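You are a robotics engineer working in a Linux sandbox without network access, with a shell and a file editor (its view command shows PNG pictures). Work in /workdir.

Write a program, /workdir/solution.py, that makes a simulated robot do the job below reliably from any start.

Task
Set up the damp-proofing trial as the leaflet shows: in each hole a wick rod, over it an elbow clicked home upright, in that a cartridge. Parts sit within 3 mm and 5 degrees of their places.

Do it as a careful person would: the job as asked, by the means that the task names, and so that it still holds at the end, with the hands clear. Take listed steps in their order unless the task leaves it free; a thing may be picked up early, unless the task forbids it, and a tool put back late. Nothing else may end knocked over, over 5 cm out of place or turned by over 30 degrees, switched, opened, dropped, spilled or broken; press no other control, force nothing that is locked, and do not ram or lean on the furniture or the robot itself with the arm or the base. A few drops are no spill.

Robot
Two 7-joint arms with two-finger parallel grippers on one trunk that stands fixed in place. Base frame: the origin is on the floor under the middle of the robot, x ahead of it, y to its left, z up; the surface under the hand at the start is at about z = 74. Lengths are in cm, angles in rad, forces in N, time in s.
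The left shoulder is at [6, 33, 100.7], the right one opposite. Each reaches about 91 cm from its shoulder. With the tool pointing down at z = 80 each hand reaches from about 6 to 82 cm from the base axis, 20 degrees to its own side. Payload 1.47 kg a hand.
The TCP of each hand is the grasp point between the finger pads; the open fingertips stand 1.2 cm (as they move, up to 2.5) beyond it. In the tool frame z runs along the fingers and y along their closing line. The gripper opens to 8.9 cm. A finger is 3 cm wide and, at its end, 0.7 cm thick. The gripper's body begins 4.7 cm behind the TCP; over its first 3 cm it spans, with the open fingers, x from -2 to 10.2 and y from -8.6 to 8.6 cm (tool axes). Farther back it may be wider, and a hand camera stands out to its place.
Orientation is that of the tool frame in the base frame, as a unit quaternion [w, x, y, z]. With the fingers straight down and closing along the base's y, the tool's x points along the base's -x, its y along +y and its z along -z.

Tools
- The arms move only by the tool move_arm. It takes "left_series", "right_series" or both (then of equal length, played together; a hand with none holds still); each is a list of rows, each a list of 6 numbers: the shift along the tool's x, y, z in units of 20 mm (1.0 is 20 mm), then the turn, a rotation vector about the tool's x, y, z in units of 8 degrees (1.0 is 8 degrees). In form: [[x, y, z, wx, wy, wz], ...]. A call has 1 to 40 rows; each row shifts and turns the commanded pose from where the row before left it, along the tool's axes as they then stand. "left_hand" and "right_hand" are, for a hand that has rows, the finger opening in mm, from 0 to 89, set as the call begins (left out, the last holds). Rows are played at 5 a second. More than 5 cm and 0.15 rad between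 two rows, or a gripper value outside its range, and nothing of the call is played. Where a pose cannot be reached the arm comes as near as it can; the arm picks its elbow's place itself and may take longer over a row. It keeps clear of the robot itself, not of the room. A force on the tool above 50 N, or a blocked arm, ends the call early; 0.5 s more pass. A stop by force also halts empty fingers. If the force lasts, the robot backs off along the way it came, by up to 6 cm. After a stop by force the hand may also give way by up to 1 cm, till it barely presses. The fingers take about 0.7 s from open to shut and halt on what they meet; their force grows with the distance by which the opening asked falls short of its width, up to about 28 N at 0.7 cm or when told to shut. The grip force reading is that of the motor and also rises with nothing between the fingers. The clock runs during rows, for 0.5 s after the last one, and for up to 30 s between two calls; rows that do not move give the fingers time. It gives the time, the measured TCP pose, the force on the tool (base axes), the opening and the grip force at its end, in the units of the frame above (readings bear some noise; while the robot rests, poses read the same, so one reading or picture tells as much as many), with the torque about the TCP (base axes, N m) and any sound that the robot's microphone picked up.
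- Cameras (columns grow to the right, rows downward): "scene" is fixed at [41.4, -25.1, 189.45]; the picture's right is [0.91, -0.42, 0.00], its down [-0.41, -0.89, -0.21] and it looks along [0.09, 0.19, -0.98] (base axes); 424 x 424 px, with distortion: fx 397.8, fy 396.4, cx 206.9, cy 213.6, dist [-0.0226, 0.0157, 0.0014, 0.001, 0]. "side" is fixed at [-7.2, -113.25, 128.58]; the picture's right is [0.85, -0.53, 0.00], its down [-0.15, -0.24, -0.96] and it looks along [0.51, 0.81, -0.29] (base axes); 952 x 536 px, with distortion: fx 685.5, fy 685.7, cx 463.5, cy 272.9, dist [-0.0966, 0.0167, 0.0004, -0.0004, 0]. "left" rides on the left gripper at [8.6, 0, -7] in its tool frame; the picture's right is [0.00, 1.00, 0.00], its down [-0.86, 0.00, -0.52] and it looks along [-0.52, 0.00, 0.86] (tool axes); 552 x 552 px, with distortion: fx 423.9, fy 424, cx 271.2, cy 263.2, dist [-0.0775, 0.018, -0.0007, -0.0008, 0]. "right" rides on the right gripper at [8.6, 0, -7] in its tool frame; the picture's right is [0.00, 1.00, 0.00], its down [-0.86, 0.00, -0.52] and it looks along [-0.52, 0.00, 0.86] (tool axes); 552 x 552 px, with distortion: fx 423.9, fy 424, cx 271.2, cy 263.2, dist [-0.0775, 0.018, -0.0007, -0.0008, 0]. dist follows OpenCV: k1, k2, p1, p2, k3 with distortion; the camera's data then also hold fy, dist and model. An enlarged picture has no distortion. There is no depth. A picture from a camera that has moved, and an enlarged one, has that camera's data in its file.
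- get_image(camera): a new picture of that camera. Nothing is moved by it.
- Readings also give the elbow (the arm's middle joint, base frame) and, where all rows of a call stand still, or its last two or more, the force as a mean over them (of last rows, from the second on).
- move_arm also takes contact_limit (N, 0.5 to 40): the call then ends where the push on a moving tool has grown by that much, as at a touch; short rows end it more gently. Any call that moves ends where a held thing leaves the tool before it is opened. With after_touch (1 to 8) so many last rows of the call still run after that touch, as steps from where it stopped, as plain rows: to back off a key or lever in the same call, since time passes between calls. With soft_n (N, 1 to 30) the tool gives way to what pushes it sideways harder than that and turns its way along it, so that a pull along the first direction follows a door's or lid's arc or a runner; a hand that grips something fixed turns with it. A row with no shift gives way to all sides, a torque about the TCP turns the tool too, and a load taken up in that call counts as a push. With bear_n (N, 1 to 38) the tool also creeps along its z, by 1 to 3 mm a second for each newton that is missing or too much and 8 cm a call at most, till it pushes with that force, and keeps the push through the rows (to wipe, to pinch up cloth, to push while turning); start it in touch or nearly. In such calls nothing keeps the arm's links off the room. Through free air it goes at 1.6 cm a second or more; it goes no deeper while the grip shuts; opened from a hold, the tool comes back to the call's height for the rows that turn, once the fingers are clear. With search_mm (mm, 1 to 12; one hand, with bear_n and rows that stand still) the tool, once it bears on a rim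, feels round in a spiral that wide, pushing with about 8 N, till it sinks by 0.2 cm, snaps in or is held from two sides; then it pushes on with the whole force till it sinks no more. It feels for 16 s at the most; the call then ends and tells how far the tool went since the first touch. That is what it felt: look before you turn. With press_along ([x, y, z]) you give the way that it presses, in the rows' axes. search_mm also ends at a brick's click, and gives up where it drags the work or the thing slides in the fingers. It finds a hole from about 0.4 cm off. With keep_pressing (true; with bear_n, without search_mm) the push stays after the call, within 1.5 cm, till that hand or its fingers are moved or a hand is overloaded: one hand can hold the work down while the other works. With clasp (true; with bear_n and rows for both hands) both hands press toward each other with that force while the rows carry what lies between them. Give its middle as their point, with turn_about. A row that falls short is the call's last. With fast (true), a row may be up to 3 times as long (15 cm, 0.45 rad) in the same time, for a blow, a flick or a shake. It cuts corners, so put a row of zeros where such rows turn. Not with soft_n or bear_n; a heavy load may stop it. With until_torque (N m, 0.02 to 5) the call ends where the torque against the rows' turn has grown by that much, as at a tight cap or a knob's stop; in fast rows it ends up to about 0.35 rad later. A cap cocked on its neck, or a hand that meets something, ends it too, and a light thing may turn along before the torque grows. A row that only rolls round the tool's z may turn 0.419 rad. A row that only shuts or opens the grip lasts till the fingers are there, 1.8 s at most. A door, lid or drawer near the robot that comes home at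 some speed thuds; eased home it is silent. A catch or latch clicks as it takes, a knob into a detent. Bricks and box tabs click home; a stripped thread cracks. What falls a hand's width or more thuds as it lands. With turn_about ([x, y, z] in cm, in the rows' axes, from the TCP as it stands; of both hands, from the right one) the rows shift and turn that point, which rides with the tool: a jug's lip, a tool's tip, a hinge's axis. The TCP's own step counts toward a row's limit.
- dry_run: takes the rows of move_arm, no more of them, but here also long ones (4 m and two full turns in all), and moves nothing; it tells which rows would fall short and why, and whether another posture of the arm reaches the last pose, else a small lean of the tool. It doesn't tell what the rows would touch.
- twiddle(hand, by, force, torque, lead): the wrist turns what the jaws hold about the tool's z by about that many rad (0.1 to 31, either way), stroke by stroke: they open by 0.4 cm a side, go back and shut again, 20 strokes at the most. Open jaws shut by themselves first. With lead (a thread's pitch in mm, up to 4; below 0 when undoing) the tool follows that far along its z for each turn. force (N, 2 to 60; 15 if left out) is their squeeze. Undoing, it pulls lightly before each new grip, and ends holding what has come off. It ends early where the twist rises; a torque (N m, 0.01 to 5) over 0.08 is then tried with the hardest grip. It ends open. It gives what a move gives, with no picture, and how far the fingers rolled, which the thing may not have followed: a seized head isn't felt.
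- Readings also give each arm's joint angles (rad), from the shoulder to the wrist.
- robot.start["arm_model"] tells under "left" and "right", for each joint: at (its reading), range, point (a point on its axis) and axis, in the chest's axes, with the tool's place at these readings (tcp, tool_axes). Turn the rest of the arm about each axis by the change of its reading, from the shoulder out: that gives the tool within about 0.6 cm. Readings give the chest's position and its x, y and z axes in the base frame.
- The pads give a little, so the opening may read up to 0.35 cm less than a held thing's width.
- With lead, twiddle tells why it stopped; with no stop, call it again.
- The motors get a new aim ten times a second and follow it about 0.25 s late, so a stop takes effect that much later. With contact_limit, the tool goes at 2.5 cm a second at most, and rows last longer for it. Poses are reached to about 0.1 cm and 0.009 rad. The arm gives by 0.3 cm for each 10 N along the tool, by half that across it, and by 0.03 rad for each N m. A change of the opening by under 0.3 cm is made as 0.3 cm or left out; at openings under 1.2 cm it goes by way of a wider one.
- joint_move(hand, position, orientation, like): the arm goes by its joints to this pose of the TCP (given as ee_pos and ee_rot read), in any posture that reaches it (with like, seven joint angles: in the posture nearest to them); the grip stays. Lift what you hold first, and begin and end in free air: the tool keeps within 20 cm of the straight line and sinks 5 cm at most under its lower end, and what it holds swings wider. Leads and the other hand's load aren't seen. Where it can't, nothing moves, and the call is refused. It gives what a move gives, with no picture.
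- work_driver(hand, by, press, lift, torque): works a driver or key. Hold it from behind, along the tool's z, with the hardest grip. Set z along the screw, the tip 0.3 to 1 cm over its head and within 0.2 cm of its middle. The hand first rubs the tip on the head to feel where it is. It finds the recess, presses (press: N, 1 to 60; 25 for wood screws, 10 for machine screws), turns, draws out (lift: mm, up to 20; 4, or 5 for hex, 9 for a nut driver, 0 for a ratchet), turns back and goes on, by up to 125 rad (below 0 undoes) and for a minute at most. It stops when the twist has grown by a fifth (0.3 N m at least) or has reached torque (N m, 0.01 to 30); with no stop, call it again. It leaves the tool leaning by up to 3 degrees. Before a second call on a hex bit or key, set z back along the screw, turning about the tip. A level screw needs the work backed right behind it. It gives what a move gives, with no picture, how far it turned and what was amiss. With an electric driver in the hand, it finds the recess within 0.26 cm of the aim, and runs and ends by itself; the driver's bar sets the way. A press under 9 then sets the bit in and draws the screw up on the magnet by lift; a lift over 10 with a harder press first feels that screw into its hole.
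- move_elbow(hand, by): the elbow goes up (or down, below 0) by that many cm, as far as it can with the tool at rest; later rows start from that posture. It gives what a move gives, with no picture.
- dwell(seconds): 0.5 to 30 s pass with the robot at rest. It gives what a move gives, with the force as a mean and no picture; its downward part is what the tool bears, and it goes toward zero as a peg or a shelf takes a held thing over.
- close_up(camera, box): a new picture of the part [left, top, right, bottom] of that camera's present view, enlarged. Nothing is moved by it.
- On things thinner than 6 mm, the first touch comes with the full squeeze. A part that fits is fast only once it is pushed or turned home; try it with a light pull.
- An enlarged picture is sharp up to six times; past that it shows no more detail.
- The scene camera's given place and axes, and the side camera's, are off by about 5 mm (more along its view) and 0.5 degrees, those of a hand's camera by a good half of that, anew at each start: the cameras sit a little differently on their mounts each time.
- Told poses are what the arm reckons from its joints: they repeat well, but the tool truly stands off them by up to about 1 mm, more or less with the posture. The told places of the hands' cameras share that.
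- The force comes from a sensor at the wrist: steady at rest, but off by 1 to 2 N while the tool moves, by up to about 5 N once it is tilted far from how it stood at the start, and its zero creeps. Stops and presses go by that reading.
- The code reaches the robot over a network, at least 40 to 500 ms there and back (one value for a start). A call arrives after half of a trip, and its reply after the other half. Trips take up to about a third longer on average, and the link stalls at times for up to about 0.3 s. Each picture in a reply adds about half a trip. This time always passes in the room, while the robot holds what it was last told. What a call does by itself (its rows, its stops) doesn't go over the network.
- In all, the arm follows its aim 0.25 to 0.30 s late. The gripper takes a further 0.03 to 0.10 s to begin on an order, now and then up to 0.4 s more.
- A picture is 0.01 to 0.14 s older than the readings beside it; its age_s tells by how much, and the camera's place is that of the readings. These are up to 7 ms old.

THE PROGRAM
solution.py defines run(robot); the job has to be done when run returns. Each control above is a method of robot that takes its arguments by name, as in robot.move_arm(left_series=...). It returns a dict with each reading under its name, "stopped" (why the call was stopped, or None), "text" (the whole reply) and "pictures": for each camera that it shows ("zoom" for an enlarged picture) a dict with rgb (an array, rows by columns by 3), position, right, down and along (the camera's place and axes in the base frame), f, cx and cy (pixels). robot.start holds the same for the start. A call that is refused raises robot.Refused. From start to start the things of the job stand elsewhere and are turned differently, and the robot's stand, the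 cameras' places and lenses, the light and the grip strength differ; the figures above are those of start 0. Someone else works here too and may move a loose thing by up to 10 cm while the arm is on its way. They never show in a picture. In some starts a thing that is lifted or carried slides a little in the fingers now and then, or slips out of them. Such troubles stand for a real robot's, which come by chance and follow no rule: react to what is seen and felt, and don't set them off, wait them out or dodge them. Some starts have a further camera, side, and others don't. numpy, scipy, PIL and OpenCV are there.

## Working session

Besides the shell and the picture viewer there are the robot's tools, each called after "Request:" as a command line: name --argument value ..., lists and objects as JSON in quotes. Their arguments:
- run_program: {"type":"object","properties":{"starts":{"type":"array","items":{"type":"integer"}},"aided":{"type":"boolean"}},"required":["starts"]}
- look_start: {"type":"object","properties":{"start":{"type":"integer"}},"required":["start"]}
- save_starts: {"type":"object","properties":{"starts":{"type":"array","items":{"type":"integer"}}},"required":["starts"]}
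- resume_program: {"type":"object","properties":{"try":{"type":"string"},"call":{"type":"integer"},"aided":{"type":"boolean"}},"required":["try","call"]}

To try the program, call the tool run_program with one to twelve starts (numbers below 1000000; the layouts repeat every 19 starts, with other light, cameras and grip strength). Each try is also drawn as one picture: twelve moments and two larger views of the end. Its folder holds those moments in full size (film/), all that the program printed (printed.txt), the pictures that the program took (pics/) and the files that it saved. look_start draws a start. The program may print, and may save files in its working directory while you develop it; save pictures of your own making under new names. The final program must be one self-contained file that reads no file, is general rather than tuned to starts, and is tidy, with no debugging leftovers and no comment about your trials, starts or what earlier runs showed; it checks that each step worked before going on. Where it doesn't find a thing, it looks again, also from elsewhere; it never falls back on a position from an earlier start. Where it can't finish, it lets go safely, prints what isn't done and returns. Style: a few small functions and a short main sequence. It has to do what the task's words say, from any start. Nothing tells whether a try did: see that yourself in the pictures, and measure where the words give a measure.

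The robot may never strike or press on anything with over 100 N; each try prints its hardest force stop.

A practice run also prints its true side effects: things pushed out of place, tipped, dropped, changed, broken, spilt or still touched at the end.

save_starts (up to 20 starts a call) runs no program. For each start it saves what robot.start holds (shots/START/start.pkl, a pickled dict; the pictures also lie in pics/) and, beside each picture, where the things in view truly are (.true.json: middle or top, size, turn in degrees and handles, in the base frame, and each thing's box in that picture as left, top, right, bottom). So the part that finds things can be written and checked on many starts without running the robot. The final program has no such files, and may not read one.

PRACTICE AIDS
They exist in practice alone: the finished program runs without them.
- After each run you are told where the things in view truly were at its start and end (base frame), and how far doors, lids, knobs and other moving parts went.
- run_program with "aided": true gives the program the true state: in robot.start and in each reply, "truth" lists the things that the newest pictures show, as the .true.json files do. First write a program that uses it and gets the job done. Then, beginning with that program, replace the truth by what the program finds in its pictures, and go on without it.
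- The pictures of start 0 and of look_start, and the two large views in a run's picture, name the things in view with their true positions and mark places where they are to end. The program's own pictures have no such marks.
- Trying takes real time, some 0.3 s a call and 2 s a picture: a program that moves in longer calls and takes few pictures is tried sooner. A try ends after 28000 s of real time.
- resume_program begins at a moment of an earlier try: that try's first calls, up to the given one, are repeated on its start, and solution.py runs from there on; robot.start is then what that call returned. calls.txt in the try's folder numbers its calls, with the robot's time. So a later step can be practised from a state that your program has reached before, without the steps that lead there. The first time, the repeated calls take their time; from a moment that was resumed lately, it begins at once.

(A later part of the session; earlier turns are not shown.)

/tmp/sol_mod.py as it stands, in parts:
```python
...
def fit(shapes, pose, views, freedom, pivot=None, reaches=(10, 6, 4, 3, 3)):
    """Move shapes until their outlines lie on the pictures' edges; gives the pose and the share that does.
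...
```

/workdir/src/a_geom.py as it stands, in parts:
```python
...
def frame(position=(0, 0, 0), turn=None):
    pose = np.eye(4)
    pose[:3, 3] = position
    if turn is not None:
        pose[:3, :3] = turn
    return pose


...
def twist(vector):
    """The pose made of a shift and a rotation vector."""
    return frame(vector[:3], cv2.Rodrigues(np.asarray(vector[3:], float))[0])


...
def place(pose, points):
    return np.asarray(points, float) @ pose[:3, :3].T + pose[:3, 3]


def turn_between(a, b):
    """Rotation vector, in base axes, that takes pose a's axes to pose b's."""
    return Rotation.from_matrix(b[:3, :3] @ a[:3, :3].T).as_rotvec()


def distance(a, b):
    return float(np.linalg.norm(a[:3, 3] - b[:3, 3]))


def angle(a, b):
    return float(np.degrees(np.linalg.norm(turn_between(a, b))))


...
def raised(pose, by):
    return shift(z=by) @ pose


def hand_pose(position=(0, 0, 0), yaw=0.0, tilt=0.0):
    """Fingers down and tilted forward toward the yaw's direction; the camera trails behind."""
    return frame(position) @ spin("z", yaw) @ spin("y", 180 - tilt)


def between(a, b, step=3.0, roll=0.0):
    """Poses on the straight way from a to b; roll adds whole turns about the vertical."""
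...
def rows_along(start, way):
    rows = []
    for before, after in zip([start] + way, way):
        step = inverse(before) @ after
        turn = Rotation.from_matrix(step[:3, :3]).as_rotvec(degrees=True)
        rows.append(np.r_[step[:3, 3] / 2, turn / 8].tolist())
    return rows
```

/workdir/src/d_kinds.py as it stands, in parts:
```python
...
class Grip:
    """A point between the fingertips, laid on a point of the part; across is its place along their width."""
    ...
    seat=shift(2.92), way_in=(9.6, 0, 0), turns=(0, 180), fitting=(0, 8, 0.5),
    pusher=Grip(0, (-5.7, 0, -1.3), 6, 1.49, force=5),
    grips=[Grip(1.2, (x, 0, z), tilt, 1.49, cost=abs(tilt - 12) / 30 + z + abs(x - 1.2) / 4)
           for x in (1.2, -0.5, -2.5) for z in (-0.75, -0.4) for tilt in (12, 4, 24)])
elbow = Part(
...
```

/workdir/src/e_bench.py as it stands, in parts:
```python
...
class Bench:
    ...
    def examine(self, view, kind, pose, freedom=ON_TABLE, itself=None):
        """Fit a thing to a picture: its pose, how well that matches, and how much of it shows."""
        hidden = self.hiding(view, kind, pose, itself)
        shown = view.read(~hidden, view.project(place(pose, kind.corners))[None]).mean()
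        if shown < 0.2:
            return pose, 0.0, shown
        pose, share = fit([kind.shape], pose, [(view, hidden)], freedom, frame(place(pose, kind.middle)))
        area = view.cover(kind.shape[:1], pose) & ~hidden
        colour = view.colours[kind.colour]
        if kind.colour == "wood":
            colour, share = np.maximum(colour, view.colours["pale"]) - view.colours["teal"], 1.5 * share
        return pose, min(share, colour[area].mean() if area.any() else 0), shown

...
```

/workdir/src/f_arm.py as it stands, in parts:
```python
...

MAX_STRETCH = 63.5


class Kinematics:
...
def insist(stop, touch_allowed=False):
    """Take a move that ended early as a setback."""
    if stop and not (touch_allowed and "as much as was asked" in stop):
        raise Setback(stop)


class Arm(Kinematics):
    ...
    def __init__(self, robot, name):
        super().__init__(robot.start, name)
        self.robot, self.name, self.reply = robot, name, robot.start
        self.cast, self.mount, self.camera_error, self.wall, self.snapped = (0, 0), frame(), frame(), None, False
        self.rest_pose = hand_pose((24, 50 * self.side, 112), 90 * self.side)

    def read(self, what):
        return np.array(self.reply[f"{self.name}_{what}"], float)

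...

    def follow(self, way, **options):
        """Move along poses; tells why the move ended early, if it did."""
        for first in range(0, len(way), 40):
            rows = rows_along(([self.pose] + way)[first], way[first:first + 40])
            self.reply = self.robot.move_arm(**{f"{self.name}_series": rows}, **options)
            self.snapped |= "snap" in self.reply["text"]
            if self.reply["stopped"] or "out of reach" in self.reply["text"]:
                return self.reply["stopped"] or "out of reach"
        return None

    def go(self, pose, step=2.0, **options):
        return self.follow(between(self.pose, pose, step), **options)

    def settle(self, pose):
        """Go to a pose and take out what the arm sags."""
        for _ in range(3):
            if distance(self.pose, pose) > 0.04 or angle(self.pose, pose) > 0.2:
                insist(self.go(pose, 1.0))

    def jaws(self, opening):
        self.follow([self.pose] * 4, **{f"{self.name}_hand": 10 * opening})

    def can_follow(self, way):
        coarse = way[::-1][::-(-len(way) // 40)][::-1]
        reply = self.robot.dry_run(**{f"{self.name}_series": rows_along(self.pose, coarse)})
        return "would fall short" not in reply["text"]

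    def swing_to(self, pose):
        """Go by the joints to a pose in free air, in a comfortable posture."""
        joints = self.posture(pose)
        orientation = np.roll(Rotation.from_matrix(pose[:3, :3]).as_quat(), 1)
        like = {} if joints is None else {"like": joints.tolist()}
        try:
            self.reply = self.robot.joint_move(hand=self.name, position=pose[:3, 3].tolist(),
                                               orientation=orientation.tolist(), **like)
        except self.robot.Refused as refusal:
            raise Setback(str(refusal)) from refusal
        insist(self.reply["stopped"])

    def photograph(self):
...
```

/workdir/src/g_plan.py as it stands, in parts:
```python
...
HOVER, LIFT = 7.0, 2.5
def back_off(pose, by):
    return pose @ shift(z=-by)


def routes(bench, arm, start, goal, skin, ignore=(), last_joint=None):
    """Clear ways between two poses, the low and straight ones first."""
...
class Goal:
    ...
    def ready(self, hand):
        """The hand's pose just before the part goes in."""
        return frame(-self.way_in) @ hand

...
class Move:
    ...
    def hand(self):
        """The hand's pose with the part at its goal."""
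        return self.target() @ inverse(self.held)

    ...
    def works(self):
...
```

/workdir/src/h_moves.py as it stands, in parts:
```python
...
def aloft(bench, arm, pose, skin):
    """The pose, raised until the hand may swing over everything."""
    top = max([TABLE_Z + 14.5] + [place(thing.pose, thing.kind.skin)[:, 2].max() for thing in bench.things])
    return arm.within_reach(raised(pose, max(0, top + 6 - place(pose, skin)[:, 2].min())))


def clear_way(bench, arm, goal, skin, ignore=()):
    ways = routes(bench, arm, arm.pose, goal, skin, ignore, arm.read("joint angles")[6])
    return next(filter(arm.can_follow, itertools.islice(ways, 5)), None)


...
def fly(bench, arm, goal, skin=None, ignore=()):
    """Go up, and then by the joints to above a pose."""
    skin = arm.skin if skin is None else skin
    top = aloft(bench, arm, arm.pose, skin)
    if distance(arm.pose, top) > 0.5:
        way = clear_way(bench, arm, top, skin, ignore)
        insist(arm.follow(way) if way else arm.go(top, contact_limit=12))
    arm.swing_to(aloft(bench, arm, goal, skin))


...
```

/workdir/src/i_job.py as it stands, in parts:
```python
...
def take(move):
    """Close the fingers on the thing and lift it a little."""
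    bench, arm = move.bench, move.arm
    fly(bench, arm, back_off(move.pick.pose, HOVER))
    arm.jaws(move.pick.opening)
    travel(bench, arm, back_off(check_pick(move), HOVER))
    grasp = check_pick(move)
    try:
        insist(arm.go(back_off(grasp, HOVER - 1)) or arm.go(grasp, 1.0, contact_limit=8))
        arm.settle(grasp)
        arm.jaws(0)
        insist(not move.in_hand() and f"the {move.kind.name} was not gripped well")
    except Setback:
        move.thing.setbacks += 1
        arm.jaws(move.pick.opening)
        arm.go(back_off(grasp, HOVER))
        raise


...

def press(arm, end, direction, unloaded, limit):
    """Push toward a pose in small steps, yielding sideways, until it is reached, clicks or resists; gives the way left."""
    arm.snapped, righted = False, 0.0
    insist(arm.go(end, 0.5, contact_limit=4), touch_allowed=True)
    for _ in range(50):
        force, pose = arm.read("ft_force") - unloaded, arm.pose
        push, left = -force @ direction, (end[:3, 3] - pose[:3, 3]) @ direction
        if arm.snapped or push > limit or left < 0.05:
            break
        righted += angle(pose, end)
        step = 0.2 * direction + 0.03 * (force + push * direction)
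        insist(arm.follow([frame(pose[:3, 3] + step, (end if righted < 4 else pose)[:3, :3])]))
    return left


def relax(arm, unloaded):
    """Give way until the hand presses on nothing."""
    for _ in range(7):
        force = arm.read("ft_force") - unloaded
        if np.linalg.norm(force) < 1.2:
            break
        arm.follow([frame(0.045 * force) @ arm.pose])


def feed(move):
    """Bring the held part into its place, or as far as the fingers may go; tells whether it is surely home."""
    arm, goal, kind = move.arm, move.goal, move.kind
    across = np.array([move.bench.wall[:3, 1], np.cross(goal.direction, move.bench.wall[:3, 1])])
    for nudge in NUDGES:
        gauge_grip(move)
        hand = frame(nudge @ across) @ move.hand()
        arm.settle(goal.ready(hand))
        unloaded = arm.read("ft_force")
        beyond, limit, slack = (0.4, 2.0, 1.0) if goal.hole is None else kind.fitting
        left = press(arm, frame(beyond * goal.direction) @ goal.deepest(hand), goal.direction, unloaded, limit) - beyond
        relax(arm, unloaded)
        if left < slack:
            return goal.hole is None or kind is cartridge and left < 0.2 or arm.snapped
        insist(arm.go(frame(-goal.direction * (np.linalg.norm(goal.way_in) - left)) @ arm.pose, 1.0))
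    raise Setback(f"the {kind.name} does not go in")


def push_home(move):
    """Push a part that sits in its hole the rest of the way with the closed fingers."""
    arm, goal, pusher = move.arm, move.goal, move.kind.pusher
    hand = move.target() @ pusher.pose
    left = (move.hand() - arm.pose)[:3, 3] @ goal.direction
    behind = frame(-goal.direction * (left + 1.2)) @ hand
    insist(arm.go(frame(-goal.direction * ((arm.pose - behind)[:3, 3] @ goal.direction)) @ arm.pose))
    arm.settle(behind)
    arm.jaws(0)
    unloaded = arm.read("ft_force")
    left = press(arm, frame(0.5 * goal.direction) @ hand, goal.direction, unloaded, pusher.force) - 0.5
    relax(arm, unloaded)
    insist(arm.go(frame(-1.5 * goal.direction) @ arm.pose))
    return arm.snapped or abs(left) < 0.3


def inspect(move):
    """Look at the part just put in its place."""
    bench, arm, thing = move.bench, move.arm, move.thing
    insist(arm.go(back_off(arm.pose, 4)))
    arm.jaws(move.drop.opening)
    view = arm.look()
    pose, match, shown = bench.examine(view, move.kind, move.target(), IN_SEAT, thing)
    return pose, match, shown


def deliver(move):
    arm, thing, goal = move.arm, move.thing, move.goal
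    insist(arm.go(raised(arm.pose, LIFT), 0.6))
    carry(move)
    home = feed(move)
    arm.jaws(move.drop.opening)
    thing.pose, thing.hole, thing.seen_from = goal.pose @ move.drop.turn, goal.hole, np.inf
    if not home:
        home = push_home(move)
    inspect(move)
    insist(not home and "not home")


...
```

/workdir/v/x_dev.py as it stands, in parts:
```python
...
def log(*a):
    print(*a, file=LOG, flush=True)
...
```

```bash
cd /workdir && cut -c1-220 runs/015_start0/log.txt
```

```text
  #1 t2 r J [ 23.98 -50.02 111.98] [-89.9  -0.2  -0.1] F [0.5 0.4 0.2] T [-0.05  0.08  0.  ] g 8.88 j3,7 [-0.25 -2.08] 
  #2 t9 l J [ 32.97  45.07 111.01] [ -0.2 -10.9  -0.1] F [ 0.2 -0.1 -0.5] T [ 0.01  0.04 -0.01] g 8.88 j3,7 [0.29 2.63] 
  #4 t16 l J [ 33.01  16.03 111.  ] [  0.  -10.8   0. ] F [ 0.4 -0.1 -0.4] T [ 0.01  0.06 -0.01] g 8.88 j3,7 [-0.24 -2.55] 
  #6 t23 l J [ 50.01  35.02 107.99] [-20.2  -9.8  -0.1] F [ 0.3 -0.1 -0.3] T [0.02 0.05 0.  ] g 8.88 j3,7 [-0.19  2.78] 
  #8 t30 l J [ 24.    49.96 111.96] [90.  -0.   0.2] F [-0.3  0.2  0. ] T [-0.02 -0.03  0.01] g 8.88 j3,7 [-0.25 -2.08] 
  #9 t36 r J [ 32.99 -42.   110.97] [  0.2 -11.    0.1] F [0.3 0.2 0.1] T [-0.04  0.05  0.  ] g 8.88 j3,7 [0.3  2.69] 
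  #11 t44 r J [ 33.03 -12.98 111.  ] [ -0.  -11.    0.1] F [0.4 0.5 0.3] T [-0.08  0.06  0.01] g 8.88 j3,7 [-0.22 -2.51] 
  #13 t47 r J [ 57.94 -24.98 108.01] [ 0.1 -5.2 -0.1] F [ 0.1  0.3 -0.4] T [-0.05  0.03  0.  ] g 8.88 j3,7 [ 0.01 -3.  ] 
survey wall [60.95  3.16 74.  ] -0.471851708928543 [('wick rod', 5), ('elbow', 5), ('cartridge', 5), ('wick rest', 1), ('rack', 1)]
> stock [('wick rod', 5), ('elbow', 5), ('cartridge', 5)]
== t47 real 38 right cartridge at [ 54.6  -19.83  81.25] -> [ 52.71 -26.78  74.  ] grip 0 [135.5   0.    0. ] [134.5   0.   -0. ] open 6.2 6.2
  #15 t62 r J [ 54.6  -19.83  95.64] [135.6   0.1   0.1] F [0.3 0.6 0. ] T [-0.09  0.04 -0.01] g 8.88 j3,7 [-0.18  1.02] 
  #16 t64 r 4 [ 54.59 -19.82  95.64] [135.6   0.1   0.1] F [0.1 0.5 0.1] T [-0.08  0.03 -0.01] g 6.2 j3,7 [-0.18  1.02] 
  #17 shot 0 check_pick
> pick est-true [0.05 0.05 0.06] axis [0. 0. 1.] true [54.7, -19.8, 81.2] yaw -169.0 tilt 0 ft [74.0, 88.5]
  #19 t68 r 5 [ 54.79 -19.75  93.93] [134.1   0.1   0.2] F [0.2 0.2 0.3] T [-0.03  0.02  0.  ] g 6.2 j3,7 [-0.18  1.04] 
  #20 shot 1 check_pick
> pick est-true [0.03 0.1  0.06] axis [0. 0. 1.] true [54.7, -19.8, 81.2] yaw -169.0 tilt 0 ft [74.0, 88.5]
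  #21 t71 r 1 [ 54.72 -19.72  92.93] [131.7  -0.    0. ] F [ 0.1  0.2 -0.2] T [-0.04  0.02 -0.01] g 6.2 j3,7 [-0.18  1.09] 
  #22 t75 r 6 [ 54.74 -19.68  87.06] [131.7  -0.    0. ] F [ 0.1  0.  -0.1] T [-0.01  0.02  0.  ] g 6.2 j3,7 [-0.17  1.07] 
  #23 t76 r 1 [ 54.75 -19.7   86.96] [131.7  -0.    0. ] F [ 0.   0.4 -0.2] T [-0.06  0.    0.  ] g 6.2 j3,7 [-0.17  1.07] 
  #24 t78 r 4 [ 54.76 -19.7   86.97] [131.7   0.   -0.1] F [ 0.1  0.2 -0.1] T [-0.02  0.01  0.  ] g 4.16 j3,7 [-0.17  1.07] 
  #25 t79 r 5 [ 54.75 -19.72  89.42] [131.7   0.   -0.1] F [ 0.1  0.2 -1.9] T [-0.03  0.02  0.  ] g 4.16 j3,7 [-0.17  1.08] 
  #28 t82 r 7 [ 52.62 -26.77  89.47] [134.5  -0.1  -0. ] F [ 0.1  0.5 -1.4] T [-0.07  0.01 -0.01] g 4.16 j3,7 [-0.22  0.91] 
  #29 shot 2 gauge_grip
> grip shift [-0.02 -0.03  0.02] turn [-0.04  0.48  0.01]  est-true [-0.06  0.06 -0.06] axis [-0.01  0.01  1.  ] true [52.7, -26.8, 83.8] yaw -166.0 tilt 1 ft [76.5, 91.0]
  #30 t83 r 1 [ 52.78 -26.84  89.45] [134.5   0.6  -0.2] F [ 0.3  0.4 -1.9] T [-0.06  0.05  0.  ] g 4.16 j3,7 [-0.23  0.89] 
  #31 t84 r 1 [ 52.77 -26.79  89.53] [134.5   0.4   0.2] F [ 0.4  0.5 -1.5] T [-0.07  0.05  0.  ] g 4.16 j3,7 [-0.22  0.9 ] 
  #32 t85 r 1 [ 52.73 -26.9   89.44] [134.5   0.4   0.2] F [ 0.2  0.1 -1.6] T [-0.02  0.03  0.  ] g 4.16 j3,7 [-0.23  0.9 ] 
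  #33 t87 r 6 [ 52.72 -26.88  86.97] [135.    0.4  -0.4] F [ 0.1 -0.2  0.1] T [ 0.   -0.04  0.  ] g 4.16 j3,7 [-0.22  0.87] nd): the force on the tool changed by as much as was asked; 
  #34 t88 r 1 [ 52.77 -26.83  86.97] [134.5   0.4  -0.1] F [-0.2  1.   2.1] T [ 0.06 -0.03  0.  ] g 4.16 j3,7 [-0.22  0.89] 
> press left 0.39 
  #35 t89 r 1 [ 52.74 -26.84  86.97] [134.5   0.4   0. ] F [0.3 0.7 0.4] T [ 0.   -0.03 -0.01] g 4.16 j3,7 [-0.22  0.89] 
  #36 t90 r 1 [ 52.7  -26.78  86.99] [134.5   0.3   0.1] F [ 0.4  0.1 -1.8] T [-0.01  0.05  0.  ] g 4.16 j3,7 [-0.22  0.89] 
> feed True
  #37 t92 r 4 [ 52.74 -26.79  87.01] [134.5   0.3   0.1] F [-0.1  0.3 -0.1] T [-0.05 -0.01  0.  ] g 6.2 j3,7 [-0.22  0.89] 
  #38 t93 r 3 [ 52.72 -26.81  91.07] [134.5   0.4   0. ] F [0.2 0.4 0.1] T [-0.06  0.04  0.  ] g 6.2 j3,7 [-0.22  0.91] 
  #39 t95 r 4 [ 52.73 -26.8   91.03] [134.5   0.3   0.1] F [ 0.1  0.3 -0.1] T [-0.05  0.01 -0.01] g 6.2 j3,7 [-0.22  0.91] 
  #40 shot 3 inspect
> inspect off [ 0.01 -0.04  0.05] [-0.41 -0.42 -0.76] match 0.95 shown 1.00 est-true [0.12 0.08 0.1 ] axis [-0.01  0.01  1.  ] true [52.6, -26.9, 81.2] yaw -166.0 tilt 0 ft [74.0, 88.5]
== t95 real 72 right cartridge at [53.76 -0.91 81.25] -> [ 40.71 -26.68  74.  ] grip 0 [-59.3  -0.   -0. ] [-75.5  -0.    0. ] open 6.2 6.2
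  #42 t98 r 7 [ 52.72 -26.82  96.42] [134.5   0.3   0.1] F [0.3 0.2 0. ] T [-0.04  0.06 -0.01] g 6.2 j3,7 [-0.22  0.92] 
  #43 t102 r J [53.76 -0.87 96.45] [-59.2   0.1   0.1] F [0.6 0.2 0. ] T [-0.03  0.09 -0.01] g 6.2 j3,7 [-0.18 -1.56] 
  #44 t103 r 4 [53.75 -0.89 96.45] [-59.3   0.1   0.1] F [0.4 0.3 0.2] T [-0.05  0.06 -0.01] g 6.2 j3,7 [-0.18 -1.56] 
  #45 shot 4 check_pick
> pick est-true [-0.02  0.05  0.05] axis [ 0. -0.  1.] true [53.9, -1.0, 81.2] yaw 83.0 tilt 0 ft [74.0, 88.5]
  #47 t106 r 6 [53.88 -0.99 93.93] [-59.3   0.1  -0.1] F [0.2 0.2 0.4] T [-0.04  0.03 -0.01] g 6.2 j3,7 [-0.18 -1.56] 
  #48 shot 5 check_pick
> pick est-true [0.   0.01 0.06] axis [ 0. -0.  1.] true [53.9, -1.0, 81.2] yaw 83.0 tilt 0 ft [74.0, 88.5]
  #49 t108 r 1 [53.9  -0.96 92.99] [-58.8   0.1  -0.1] F [0.2 0.6 0.3] T [-0.08  0.03 -0.01] g 6.2 j3,7 [-0.17 -1.57] 
  #50 t111 r 7 [53.84 -0.89 86.94] [-58.8  -0.    0. ] F [0.3 0.3 0.5] T [-0.04  0.05 -0.01] g 6.2 j3,7 [-0.19 -1.59] 
  #51 t112 r 1 [53.91 -1.07 87.03] [-59.4  -0.2   0.4] F [0.3 0.4 0.1] T [-0.06  0.03 -0.01] g 6.2 j3,7 [-0.19 -1.59] 
  #52 t113 r 1 [53.94 -0.95 86.93] [-58.8   0.1   0.1] F [0.4 0.4 0.5] T [-0.06  0.06  0.  ] g 6.2 j3,7 [-0.19 -1.59] 
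  #53 t114 r 1 [53.91 -1.06 86.95] [-58.9  -0.3  -0.3] F [0.1 0.1 0.1] T [-0.01  0.01 -0.01] g 6.2 j3,7 [-0.19 -1.6 ] 
  #54 t116 r 4 [53.91 -1.05 86.96] [-58.9  -0.3  -0.3] F [0.2 0.  0.2] T [-0.01  0.03  0.  ] g 4.16 j3,7 [-0.19 -1.6 ] 
  #55 t118 r 5 [53.91 -1.01 89.46] [-58.8  -0.3  -0.3] F [ 0.2 -0.1 -1.9] T [0.01 0.04 0.  ] g 4.16 j3,7 [-0.19 -1.59] 
  #58 t122 r 14 [ 40.61 -26.6   89.54] [-75.7   0.2   0.1] F [ 0.2  0.1 -1.2] T [-0.02  0.04  0.  ] g 4.16 j3,7 [-0.38 -1.51] 
  #59 shot 6 gauge_grip
> grip shift [ 0.08  0.03 -0.03] turn [-0.24 -0.07  0.01]  est-true [-0.06  0.07  0.06] axis [-0.01  0.    1.  ] true [40.7, -26.6, 83.8] yaw 67.0 tilt 1 ft [76.5, 91.1]
  #60 t123 r 1 [ 40.8  -26.79  89.49] [-75.7  -0.2  -0.3] F [ 0.1  0.5 -1.6] T [-0.08  0.02  0.  ] g 4.16 j3,7 [-0.39 -1.53] 
  #61 t124 r 1 [ 40.69 -26.74  89.4 ] [-75.2  -0.   -0.3] F [ 0.3  0.2 -1.7] T [-0.03  0.06  0.  ] g 4.16 j3,7 [-0.39 -1.53] 
  #62 t125 r 1 [ 40.71 -26.75  89.42] [-75.2  -0.2  -0.3] F [ 0.2  0.3 -1.9] T [-0.05  0.03 -0.01] g 4.16 j3,7 [-0.39 -1.53] 
  #63 t127 r 6 [ 40.79 -26.81  86.96] [-75.7   0.1   0.1] F [-0.3  0.2  0.5] T [-0.03  0.06  0.  ] g 4.16 j3,7 [-0.4  -1.53] nd): the force on the tool changed by as much as was asked; 
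> press left 0.43 
  #64 t128 r 1 [ 40.75 -26.8   87.02] [-75.6   0.1   0.1] F [ 0.5  0.2 -1.4] T [-0.03  0.08  0.  ] g 4.16 j3,7 [-0.39 -1.53] 
> feed True
  #65 t130 r 4 [ 40.74 -26.82  87.05] [-75.7   0.2  -0. ] F [ 0.4  0.5 -0.2] T [-0.08  0.07 -0.01] g 6.2 j3,7 [-0.4  -1.53] 
  #66 t131 r 2 [ 40.68 -26.83  91.09] [-75.7   0.1   0.1] F [ 0.6  0.8 -0.2] T [-0.12  0.09  0.  ] g 6.2 j3,7 [-0.37 -1.51] 
  #67 t132 r 4 [ 40.68 -26.79  91.07] [-75.7   0.2  -0. ] F [ 0.6  0.6 -0.4] T [-0.08  0.09 -0.01] g 6.2 j3,7 [-0.37 -1.51] 
  #68 shot 7 inspect
> inspect off [ 0.09 -0.12  0.05] [ 0.65  0.13 -0.43] match 0.91 shown 1.00 est-true [-0.11  0.1   0.1 ] axis [ 0.   -0.01  1.  ] true [40.9, -26.9, 81.2] yaw 66.0 tilt 0 ft [74.0, 88.5]
  #70 t136 r 7 [ 40.68 -26.81  96.41] [-75.7   0.2  -0. ] F [ 0.1  0.4 -0.2] T [-0.06  0.02 -0.01] g 6.2 j3,7 [-0.34 -1.51] 
  #71 t138 r J [ 23.96 -50.04 112.  ] [-89.8   0.1   0.1] F [ 0.5  0.3 -0.2] T [-0.03  0.08 -0.02] g 6.2 j3,7 [-0.25 -2.08] 
  #72 t140 l J [ 52.78 -11.85  95.92] [-0.4 15.2  0.3] F [-0.4  0.1  0.2] T [-0.03 -0.04 -0.02] g 8.88 j3,7 [-0.2  -2.29] 
  #73 t142 l 4 [ 52.83 -11.75  95.91] [-0.4 14.9 -0.1] F [-0.3  0.1 -0.1] T [-0.01 -0.05 -0.01] g 8.88 j3,7 [-0.2  -2.29] 
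  #75 t144 l 9 [ 52.89 -11.82  87.03] [-0.4 14.9 -0.1] F [-0.2  0.4 -0.1] T [-0.05 -0.03 -0.02] g 8.88 j3,7 [-0.18 -2.25] 
  #76 shot 8 gauge_wall
  #78 t148 l 10 [52.99  3.26 86.97] [-0.9 15.2  0.3] F [-0.4  0.1  0. ] T [-0.01 -0.06 -0.01] g 8.88 j3,7 [-0.25 -2.43] 
  #79 shot 9 gauge_wall
  #81 t151 l 9 [52.99 18.17 86.96] [-0.4 15.1 -0.1] F [-0.5  0.2  0. ] T [-0.03 -0.07 -0.02] g 8.88 j3,7 [-0.31 -2.72] 
  #82 shot 10 gauge_wall
> wall left [60.99  3.04 73.98] [ 0.1  -0.03  0.01] False
== t151 real 106 left wick rod at [41.57  4.42 76.  ] -> 4 grip 1 [1.7 4.  0. ] [-0.5  4.   0. ] open 3.2 3.2
  #84 t154 l 9 [53.04 18.21 96.03] [-0.4 15.1 -0.1] F [-0.4  0.1 -0.1] T [-0.02 -0.06 -0.01] g 8.88 j3,7 [-0.29 -2.72] 
  #85 t155 l J [40.56  4.32 95.64] [1.6 4.2 0.3] F [-0.1  0.2 -0.5] T [-0.03 -0.02  0.  ] g 8.88 j3,7 [-0.24 -2.34] 
  #86 t157 l 4 [40.55  4.39 95.61] [ 1.6  4.  -0.1] F [-0.1  0.  -0.1] T [ 0.   -0.02  0.  ] g 3.16 j3,7 [-0.24 -2.35] 
  #87 shot 11 check_pick
> pick est-true [ 0.03 -0.01 -0.  ] axis [ 1.    0.03 -0.  ] true [41.8, 4.4, 76.0] yaw -88.0 tilt 90 ft [75.3, 76.7]
  #89 t161 l 10 [40.95  4.38 84.49] [1.7 4.  0.1] F [-0.1  0.2 -0.3] T [-0.02 -0.01 -0.01] g 3.16 j3,7 [-0.23 -2.38] 
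  #90 shot 12 check_pick
> pick est-true [-0.04 -0.03  0.  ] axis [ 1.    0.03 -0.  ] true [41.8, 4.4, 76.0] yaw -88.0 tilt 90 ft [75.3, 76.7]
  #91 t162 l 1 [40.85  4.34 83.56] [1.6 4.  0.1] F [ 0.1  0.3 -0.5] T [-0.05  0.01 -0.01] g 3.16 j3,7 [-0.23 -2.38] 
  #92 t165 l 7 [41.28  4.38 77.59] [2.1 4.  0. ] F [-0.1  0.1 -0.1] T [-0.01 -0.01  0.  ] g 3.16 j3,7 [-0.2  -2.41] 
  #93 t166 l 1 [41.38  4.33 77.46] [ 1.6  4.  -0.1] F [-0.1  0.1  0. ] T [-0.01 -0.02 -0.01] g 3.16 j3,7 [-0.2  -2.42] 
  #94 t167 l 1 [41.28  4.38 77.59] [2.1 4.  0. ] F [-0.2  0.2 -0.2] T [-0.03 -0.03 -0.01] g 3.16 j3,7 [-0.2  -2.41] 
  #95 t168 l 1 [41.3   4.25 77.46] [ 1.6  4.  -0.1] F [-0.2  0.1 -0.3] T [-0.01 -0.03  0.  ] g 3.16 j3,7 [-0.19 -2.41] 
  #96 t170 l 4 [41.32  4.24 77.48] [ 1.6  4.  -0.1] F [-0.1  0.  -0.2] T [-0.01 -0.02 -0.01] g 1.16 j3,7 [-0.19 -2.41] 
  #97 t172 l 5 [41.24  4.34 80.02] [ 1.6  4.  -0.1] F [-0.1  0.2 -0.4] T [-0.03 -0.01 -0.01] g 1.16 j3,7 [-0.2 -2.4] 
  #100 t176 l 15 [53.82 23.13 82.46] [0.1 4.  0.3] F [-0.3  0.2 -0.1] T [-0.02 -0.03 -0.01] g 1.16 j3,7 [-0.41 -3.02] 
  #101 shot 13 gauge_grip
> grip shift [ 0.06 -0.01 -0.1 ] turn [-0.01  0.54 -0.16]  est-true [-0.09 -0.07  0.03] axis [ 1.    0.01 -0.01] true [54.3, 23.2, 81.0] yaw -90.0 tilt 90 ft [80.3, 81.6]
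  #102 t177 l 1 [53.93 23.07 82.5 ] [ 0.1  4.4 -0. ] F [-0.2  0.1 -0.3] T [-0.02 -0.04  0.  ] g 1.16 j3,7 [-0.4  -3.03] 
  #103 t178 l 1 [53.94 23.07 82.51] [-0.3  4.4  0. ] F [-0.1  0.2 -0.2] T [-0.03 -0.01 -0.01] g 1.16 j3,7 [-0.4  -3.04] 
  #104 t179 l 1 [53.84 23.12 82.42] [-0.4  4.9 -0.2] F [-0.2  0.2 -0.2] T [-0.02 -0.02 -0.01] g 1.16 j3,7 [-0.4  -3.04] 
  #105 t182 l 11 [58.03 23.06 82.43] [-0.2  4.8  0.4] F [-0.7 -1.1  0.7] T [-0.05 -0.07 -0.08] g 1.16 j3,7 [-0.37 -3.07] nd): the force on the tool changed by as much as was asked; 
  #106 t183 l 1 [58.21 23.06 82.41] [-0.3  4.6 -0.1] F [-0.9 -1.4  0.1] T [-0.08 -0.02 -0.09] g 1.16 j3,7 [-0.36 -3.08] 
  #107 t184 l 1 [58.46 23.01 82.44] [0.1 4.2 0.1] F [ 0.1 -1.7  0.3] T [-0.06 -0.06 -0.08] g 1.16 j3,7 [-0.36 -3.07] 
  #108 t185 l 1 [58.65 23.03 82.42] [0.  4.7 0. ] F [-0.2 -0.6 -0.3] T [ 0.02 -0.03 -0.02] g 1.16 j3,7 [-0.36 -3.08] 
  #109 t186 l 1 [58.88 23.   82.4 ] [0.1 4.7 0.1] F [-0.2  0.3 -0.2] T [-0.04 -0.03 -0.01] g 1.16 j3,7 [-0.36 -3.08] 
> press left -0.01 
> feed False
  #110 t188 l 4 [58.91 23.   82.39] [-0.4  4.4  0.2] F [-0.3  0.2 -0.1] T [-0.04 -0.04 -0.01] g 3.16 j3,7 [-0.36 -3.08] 
  #111 t190 l 5 [50.59 23.   82.37] [-0.4  4.4  0.2] F [-0.3  0.2 -0.1] T [-0.02 -0.03 -0.01] g 3.16 j3,7 [-0.37 -2.96] 
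  #112 t191 l 1 [50.69 23.12 81.82] [0.4 6.1 0.2] F [-0.3  0.2 -0.1] T [-0.03 -0.04  0.  ] g 3.16 j3,7 [-0.37 -2.94] 
  #113 t192 l 1 [50.77 22.99 81.86] [-0.2  6.2  0.2] F [-0.3  0.3 -0.3] T [-0.04 -0.04  0.  ] g 3.16 j3,7 [-0.37 -2.95] 
  #114 t192 l 1 [50.69 23.21 81.87] [ 0.2  6.  -0.2] F [-0.2  0.2  0. ] T [-0.03 -0.03 -0.01] g 3.16 j3,7 [-0.37 -2.96] 
  #115 t194 l 4 [50.66 23.08 81.86] [ 0.2  6.  -0.2] F [-0.3  0.1 -0.2] T [ 0.   -0.05 -0.01] g 0.0 j3,7 [-0.37 -2.96] 
  #116 t196 l 13 [51.96 23.04 81.79] [ 0.1  5.6 -0.2] F [-0.3  0.3 -0.2] T [-0.03 -0.05  0.  ] g 0.0 j3,7 [-0.35 -2.98] nd): the force on the tool changed by as much as was asked; 
  #117 t197 l 1 [52.11 23.05 81.91] [-0.2  6.5  0.5] F [-2.   0.4  0.3] T [-0.04 -0.03 -0.02] g 0.0 j3,7 [-0.36 -2.97] 
  #118 t198 l 1 [52.14 23.05 81.92] [ 0.3  5.8 -0. ] F [-5.2  0.9  1.9] T [-0.04  0.05 -0.01] g 0.0 j3,7 [-0.36 -2.98] 
  #119 t199 l 1 [52.16 23.05 81.91] [-0.2  5.7  0.2] F [-10.6   1.2   4.5] T [-0.01  0.08  0.01] g 0.0 j3,7 [-0.36 -2.98] 
> press left 4.82 
  #120 t200 l 1 [52.12 23.11 82.15] [-0.2  6.3  0.2] F [-0.3  0.3 -0.1] T [-0.04 -0.03 -0.01] g 0.0 j3,7 [-0.36 -2.97] 
  #121 t201 l 1 [50.55 23.18 82.19] [-0.2  6.3  0.2] F [-0.2  0.2 -0.1] T [-0.04 -0.04 -0.01] g 0.0 j3,7 [-0.36 -2.95] 
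> push False
  #122 t202 l 3 [50.17 23.22 86.11] [-0.3  6.3  0.4] F [-0.2  0.2 -0.2] T [-0.03 -0.04 -0.01] g 0.0 j3,7 [-0.36 -2.9 ] 
  #123 t204 l 4 [50.13 23.15 86.12] [-0.3  6.2  0.4] F [-0.3  0.3 -0.2] T [-0.05 -0.04 -0.02] g 3.2 j3,7 [-0.36 -2.9 ] 
  #124 shot 14 inspect
> inspect off [0. 0. 0.] [0. 0. 0.] match 0.00 shown 0.00 est-true [4.11 0.03 0.32] axis [1. 0. 0.] true [59.8, 23.0, 80.7] yaw -91.0 tilt 94 ft [79.7, 81.7]
! deliver: not home
END t204 real 137 cpu 18
```

```bash
cd /workdir
python3 - <<'E'
p='src/f_arm.py'; t=open(p).read()
old=t[t.index("    def follow(self"):t.index("    def swing_to")]
new='''    def follow(self, way, **options):
        """Move along poses; tells why the move ended early, if it did."""
        for first in range(0, len(way), 40):
            start, piece = self.aim, way[first:first + 40]
            self.reply = self.robot.move_arm(**{f"{self.name}_series": rows_along(start, piece)}, **options)
            self.snapped |= "snap" in self.reply["text"]
            stop = self.reply["stopped"] or ("out of reach" if "out of reach" in self.reply["text"] else None)
            self.aim = self.pose if stop else piece[-1]
            if stop and TOUCH in stop:
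                line = [pose for a, b in zip([start] + piece, piece) for pose in between(a, b, 0.04)]
                self.aim = min([start] + line, key=functools.partial(distance, self.pose))
            if stop:
                return stop
        return None

    def go(self, pose, step=2.0, **options):
        return self.follow(between(self.aim, pose, step), **options)

    def slide(self, by, step=2.0, **options):
        return self.go(frame(by) @ self.aim, step, **options)

    def settle(self, pose):
        """Go to a pose in free air, and take out any clear miss."""
        if distance(self.aim, pose) > 0.02 or angle(self.aim, pose) > 0.1:
            insist(self.go(pose, 1.0))
        if distance(self.pose, pose) > 0.13 or angle(self.pose, pose) > 0.55:
            self.aim = self.pose
            insist(self.go(pose, 1.0))

    def jaws(self, opening):
        self.follow([self.aim] * 3, **{f"{self.name}_hand": 10 * opening})

    def can_follow(self, way):
        coarse = way[::-1][::-(-len(way) // 40)][::-1]
        reply = self.robot.dry_run(**{f"{self.name}_series": rows_along(self.aim, coarse)})
        return "would fall short" not in reply["text"]

'''
t=t.replace(old,new)
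t=t.replace('''        insist(self.reply["stopped"])
''','''        self.aim = self.pose if self.reply["stopped"] else pose
        insist(self.reply["stopped"])
''')
t=t.replace('"as much as was asked" in stop','TOUCH in stop').replace("MAX_STRETCH = 63.5\n",'MAX_STRETCH = 63.5\nTOUCH = "as much as was asked"\n')
t=t.replace("        self.rest_pose = hand_pose((24","        self.aim, self.rest_pose = self.pose, hand_pose((24")
open(p,'w').write(t)

p='src/h_moves.py'; t=open(p).read()
t=t.replace("routes(bench, arm, arm.pose, goal","routes(bench, arm, arm.aim, goal").replace("top = aloft(bench, arm, arm.pose, skin)\n    if distance(arm.pose, top) > 0.5:","top = aloft(bench, arm, arm.aim, skin)\n    if distance(arm.aim, top) > 0.5:")
open(p,'w').write(t)

p='src/e_bench.py'; t=open(p).read()
t=t.replace("        pose, share = fit([kind.shape], pose, [(view, hidden)], freedom, frame(place(pose, kind.middle)))","        if kind is cartridge and pose[2, 2] > 0.9:\n            freedom = (*freedom[:5], 0.01)\n        pose, share = fit([kind.shape], pose, [(view, hidden)], freedom, frame(place(pose, kind.middle)))")
open(p,'w').write(t)

p='src/d_kinds.py'; t=open(p).read()
t=t.replace("abs(x - 1.2) / 4)\n           for x in (1.2, -0.5, -2.5)","abs(x - 0.9) / 4)\n           for x in (0.9, -0.5, -2.5)")
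t=t.replace("pusher=Grip(0, (-5.7, 0, -1.3), 6, 1.49, force=5)","pusher=Grip(0, (-5.7, 0, -0.8), 4, 1.49, force=7)")
open(p,'w').write(t)

p='src/i_job.py'; t=open(p).read()
old=t[t.index("def press("):t.index("def feed(")]
new='''def press(arm, end, direction, unloaded, limit):
    """Push toward a pose, yielding sideways, until it is reached, clicks or resists; gives the way left."""
    arm.snapped, righted = False, 0.0
    for _ in range(50):
        force, pose, aim = arm.read("ft_force") - unloaded, arm.pose, arm.aim
        push, left = -force @ direction, (end - pose)[:3, 3] @ direction
        if arm.snapped or push > limit or left < 0.08:
            break
        if angle(pose, end) > 0.5 and righted < 2.5:
            righted += 0.7 * angle(pose, end)
            aim = frame(aim[:3, 3], twist(np.r_[0, 0, 0, 0.7 * turn_between(pose, end)])[:3, :3] @ aim[:3, :3])
        aside = 0.03 * (force + push * direction)
        if push < 1.5 and left > 0.3:
            insist(arm.go(frame(aside + left * direction) @ aim, 0.4, contact_limit=4), touch_allowed=True)
        else:
            insist(arm.go(frame(aside + 0.2 * direction) @ aim))
    return left


def relax(arm, unloaded):
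    """Give way until the hand presses on nothing."""
    for _ in range(7):
        force = arm.read("ft_force") - unloaded
        if np.linalg.norm(force) < 1.5:
            break
        arm.slide(0.04 * force)
    arm.aim = arm.pose if distance(arm.aim, arm.pose) > 0.15 or angle(arm.aim, arm.pose) > 1.5 else arm.aim


'''
t=t.replace(old,new)
t=t.replace("insist(arm.go(frame(-goal.direction * (np.linalg.norm(goal.way_in) - left)) @ arm.pose, 1.0))","insist(arm.slide(-goal.direction * ((arm.aim - goal.ready(hand))[:3, 3] @ goal.direction), 1.0))")
old=t[t.index("    left = (move.hand() - arm.pose)"):t.index("def inspect")]
new='''    left = max(0.3, (move.hand() - arm.pose)[:3, 3] @ goal.direction)
    behind = raised(frame(-goal.direction * (left + 0.6)) @ hand, -min(left, 0.8) * (1 + goal.direction[2]))
    insist(arm.slide(-goal.direction * ((arm.aim - behind)[:3, 3] @ goal.direction)))
    arm.settle(behind)
    arm.jaws(0)
    unloaded = arm.read("ft_force")
    insist(arm.go(frame(-goal.direction * max(0, left - 1.8)) @ hand, 0.4, contact_limit=4), touch_allowed=True)
    left = press(arm, frame(0.5 * goal.direction) @ hand, goal.direction, unloaded, pusher.force) - 0.5
    relax(arm, unloaded)
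    insist(arm.slide(-1.5 * goal.direction))
    return arm.snapped or abs(left) < 0.3


'''
t=t.replace(old,new)
t=t.replace("back_off(arm.pose, 4)","back_off(arm.aim, 4)").replace("raised(arm.pose, LIFT)","raised(arm.aim, LIFT)")
t=t.replace("insist(arm.go(back_off(grasp, HOVER - 1)) or arm.go(grasp, 1.0, contact_limit=8))","arm.settle(back_off(grasp, HOVER - 1))\n        insist(arm.go(grasp, 1.0, contact_limit=8))")
t=t.replace("        arm.settle(grasp)\n","")
open(p,'w').write(t)
E
python3 build.py v/x_dev.py && python3 -c "import solution" && rm -f log.txt
```

```text
(no output)
```

Request:
run_program --starts '[0]' --aided true

```text
start 0: the program ran to its end; ended at 1457 s after 1079 calls; force stops 0; side effects: none; picture: runs/016_start0/film.png
truly, at the start (base frame, cm): wick rod middle [41.5, 13.2, 76.0], turned -88.0 degrees; fluid cartridge middle [70.7, -39.0, 81.2], turned 169.0 degrees; wick rod middle [41.7, 8.7, 76.0], turned -88.0 degrees; fluid cartridge middle [54.7, -19.8, 81.2], turned -169.0 degrees; wick rod middle [41.8, 4.4, 76.0], turned -88.0 degrees; fluid cartridge middle [53.9, -1.0, 81.2], turned 83.0 degrees; wick rod middle [41.9, -0.1, 76.0], turned -88.0 degrees; fluid cartridge middle [48.8, -45.1, 81.2], turned 31.0 degrees; wick rod middle [42.0, -4.6, 76.0], turned -88.0 degrees; fluid cartridge middle [71.8, -30.5, 81.2], turned 113.0 degrees; feed elbow middle [49.7, 45.7, 76.5], turned -114.0 degrees; feed elbow middle [41.3, 24.6, 76.5], turned -83.0 degrees; feed elbow middle [41.2, 33.1, 76.5], turned -67.0 degrees; feed elbow middle [58.9, 40.8, 76.5], turned -81.0 degrees; feed elbow middle [55.1, 22.8, 76.5], turned -72.0 degrees; wick rest middle [41.8, 4.3, 74.9], turned -88.0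 degrees
truly, at the end (base frame, cm): wick rod middle [63.8, -17.0, 80.9], turned -90.0 degrees; fluid cartridge middle [56.4, -7.0, 89.5], turned -161.0 degrees; wick rod middle [63.8, 13.0, 80.9], turned -90.0 degrees; fluid cartridge middle [56.2, 12.9, 89.5], turned -139.0 degrees; wick rod middle [63.8, 23.0, 80.9], turned -90.0 degrees; fluid cartridge middle [56.1, 23.0, 89.5], turned 99.0 degrees; wick rod middle [63.8, 3.0, 80.9], turned -90.0 degrees; fluid cartridge middle [56.4, 3.0, 89.5], turned 76.0 degrees; wick rod middle [63.8, -7.0, 80.9], turned -90.0 degrees; fluid cartridge middle [56.4, -16.9, 89.5], turned 128.0 degrees; feed elbow middle [58.5, -17.0, 82.3], turned -90.0 degrees; feed elbow middle [58.5, 13.0, 82.3], turned -90.0 degrees; feed elbow middle [58.5, 3.0, 82.3], turned -90.0 degrees; feed elbow middle [58.5, -7.0, 82.3], turned -90.0 degrees; feed elbow middle [58.5, 23.0, 82.3], turned -90.0 degrees
setback: the cartridge is not where it was
```

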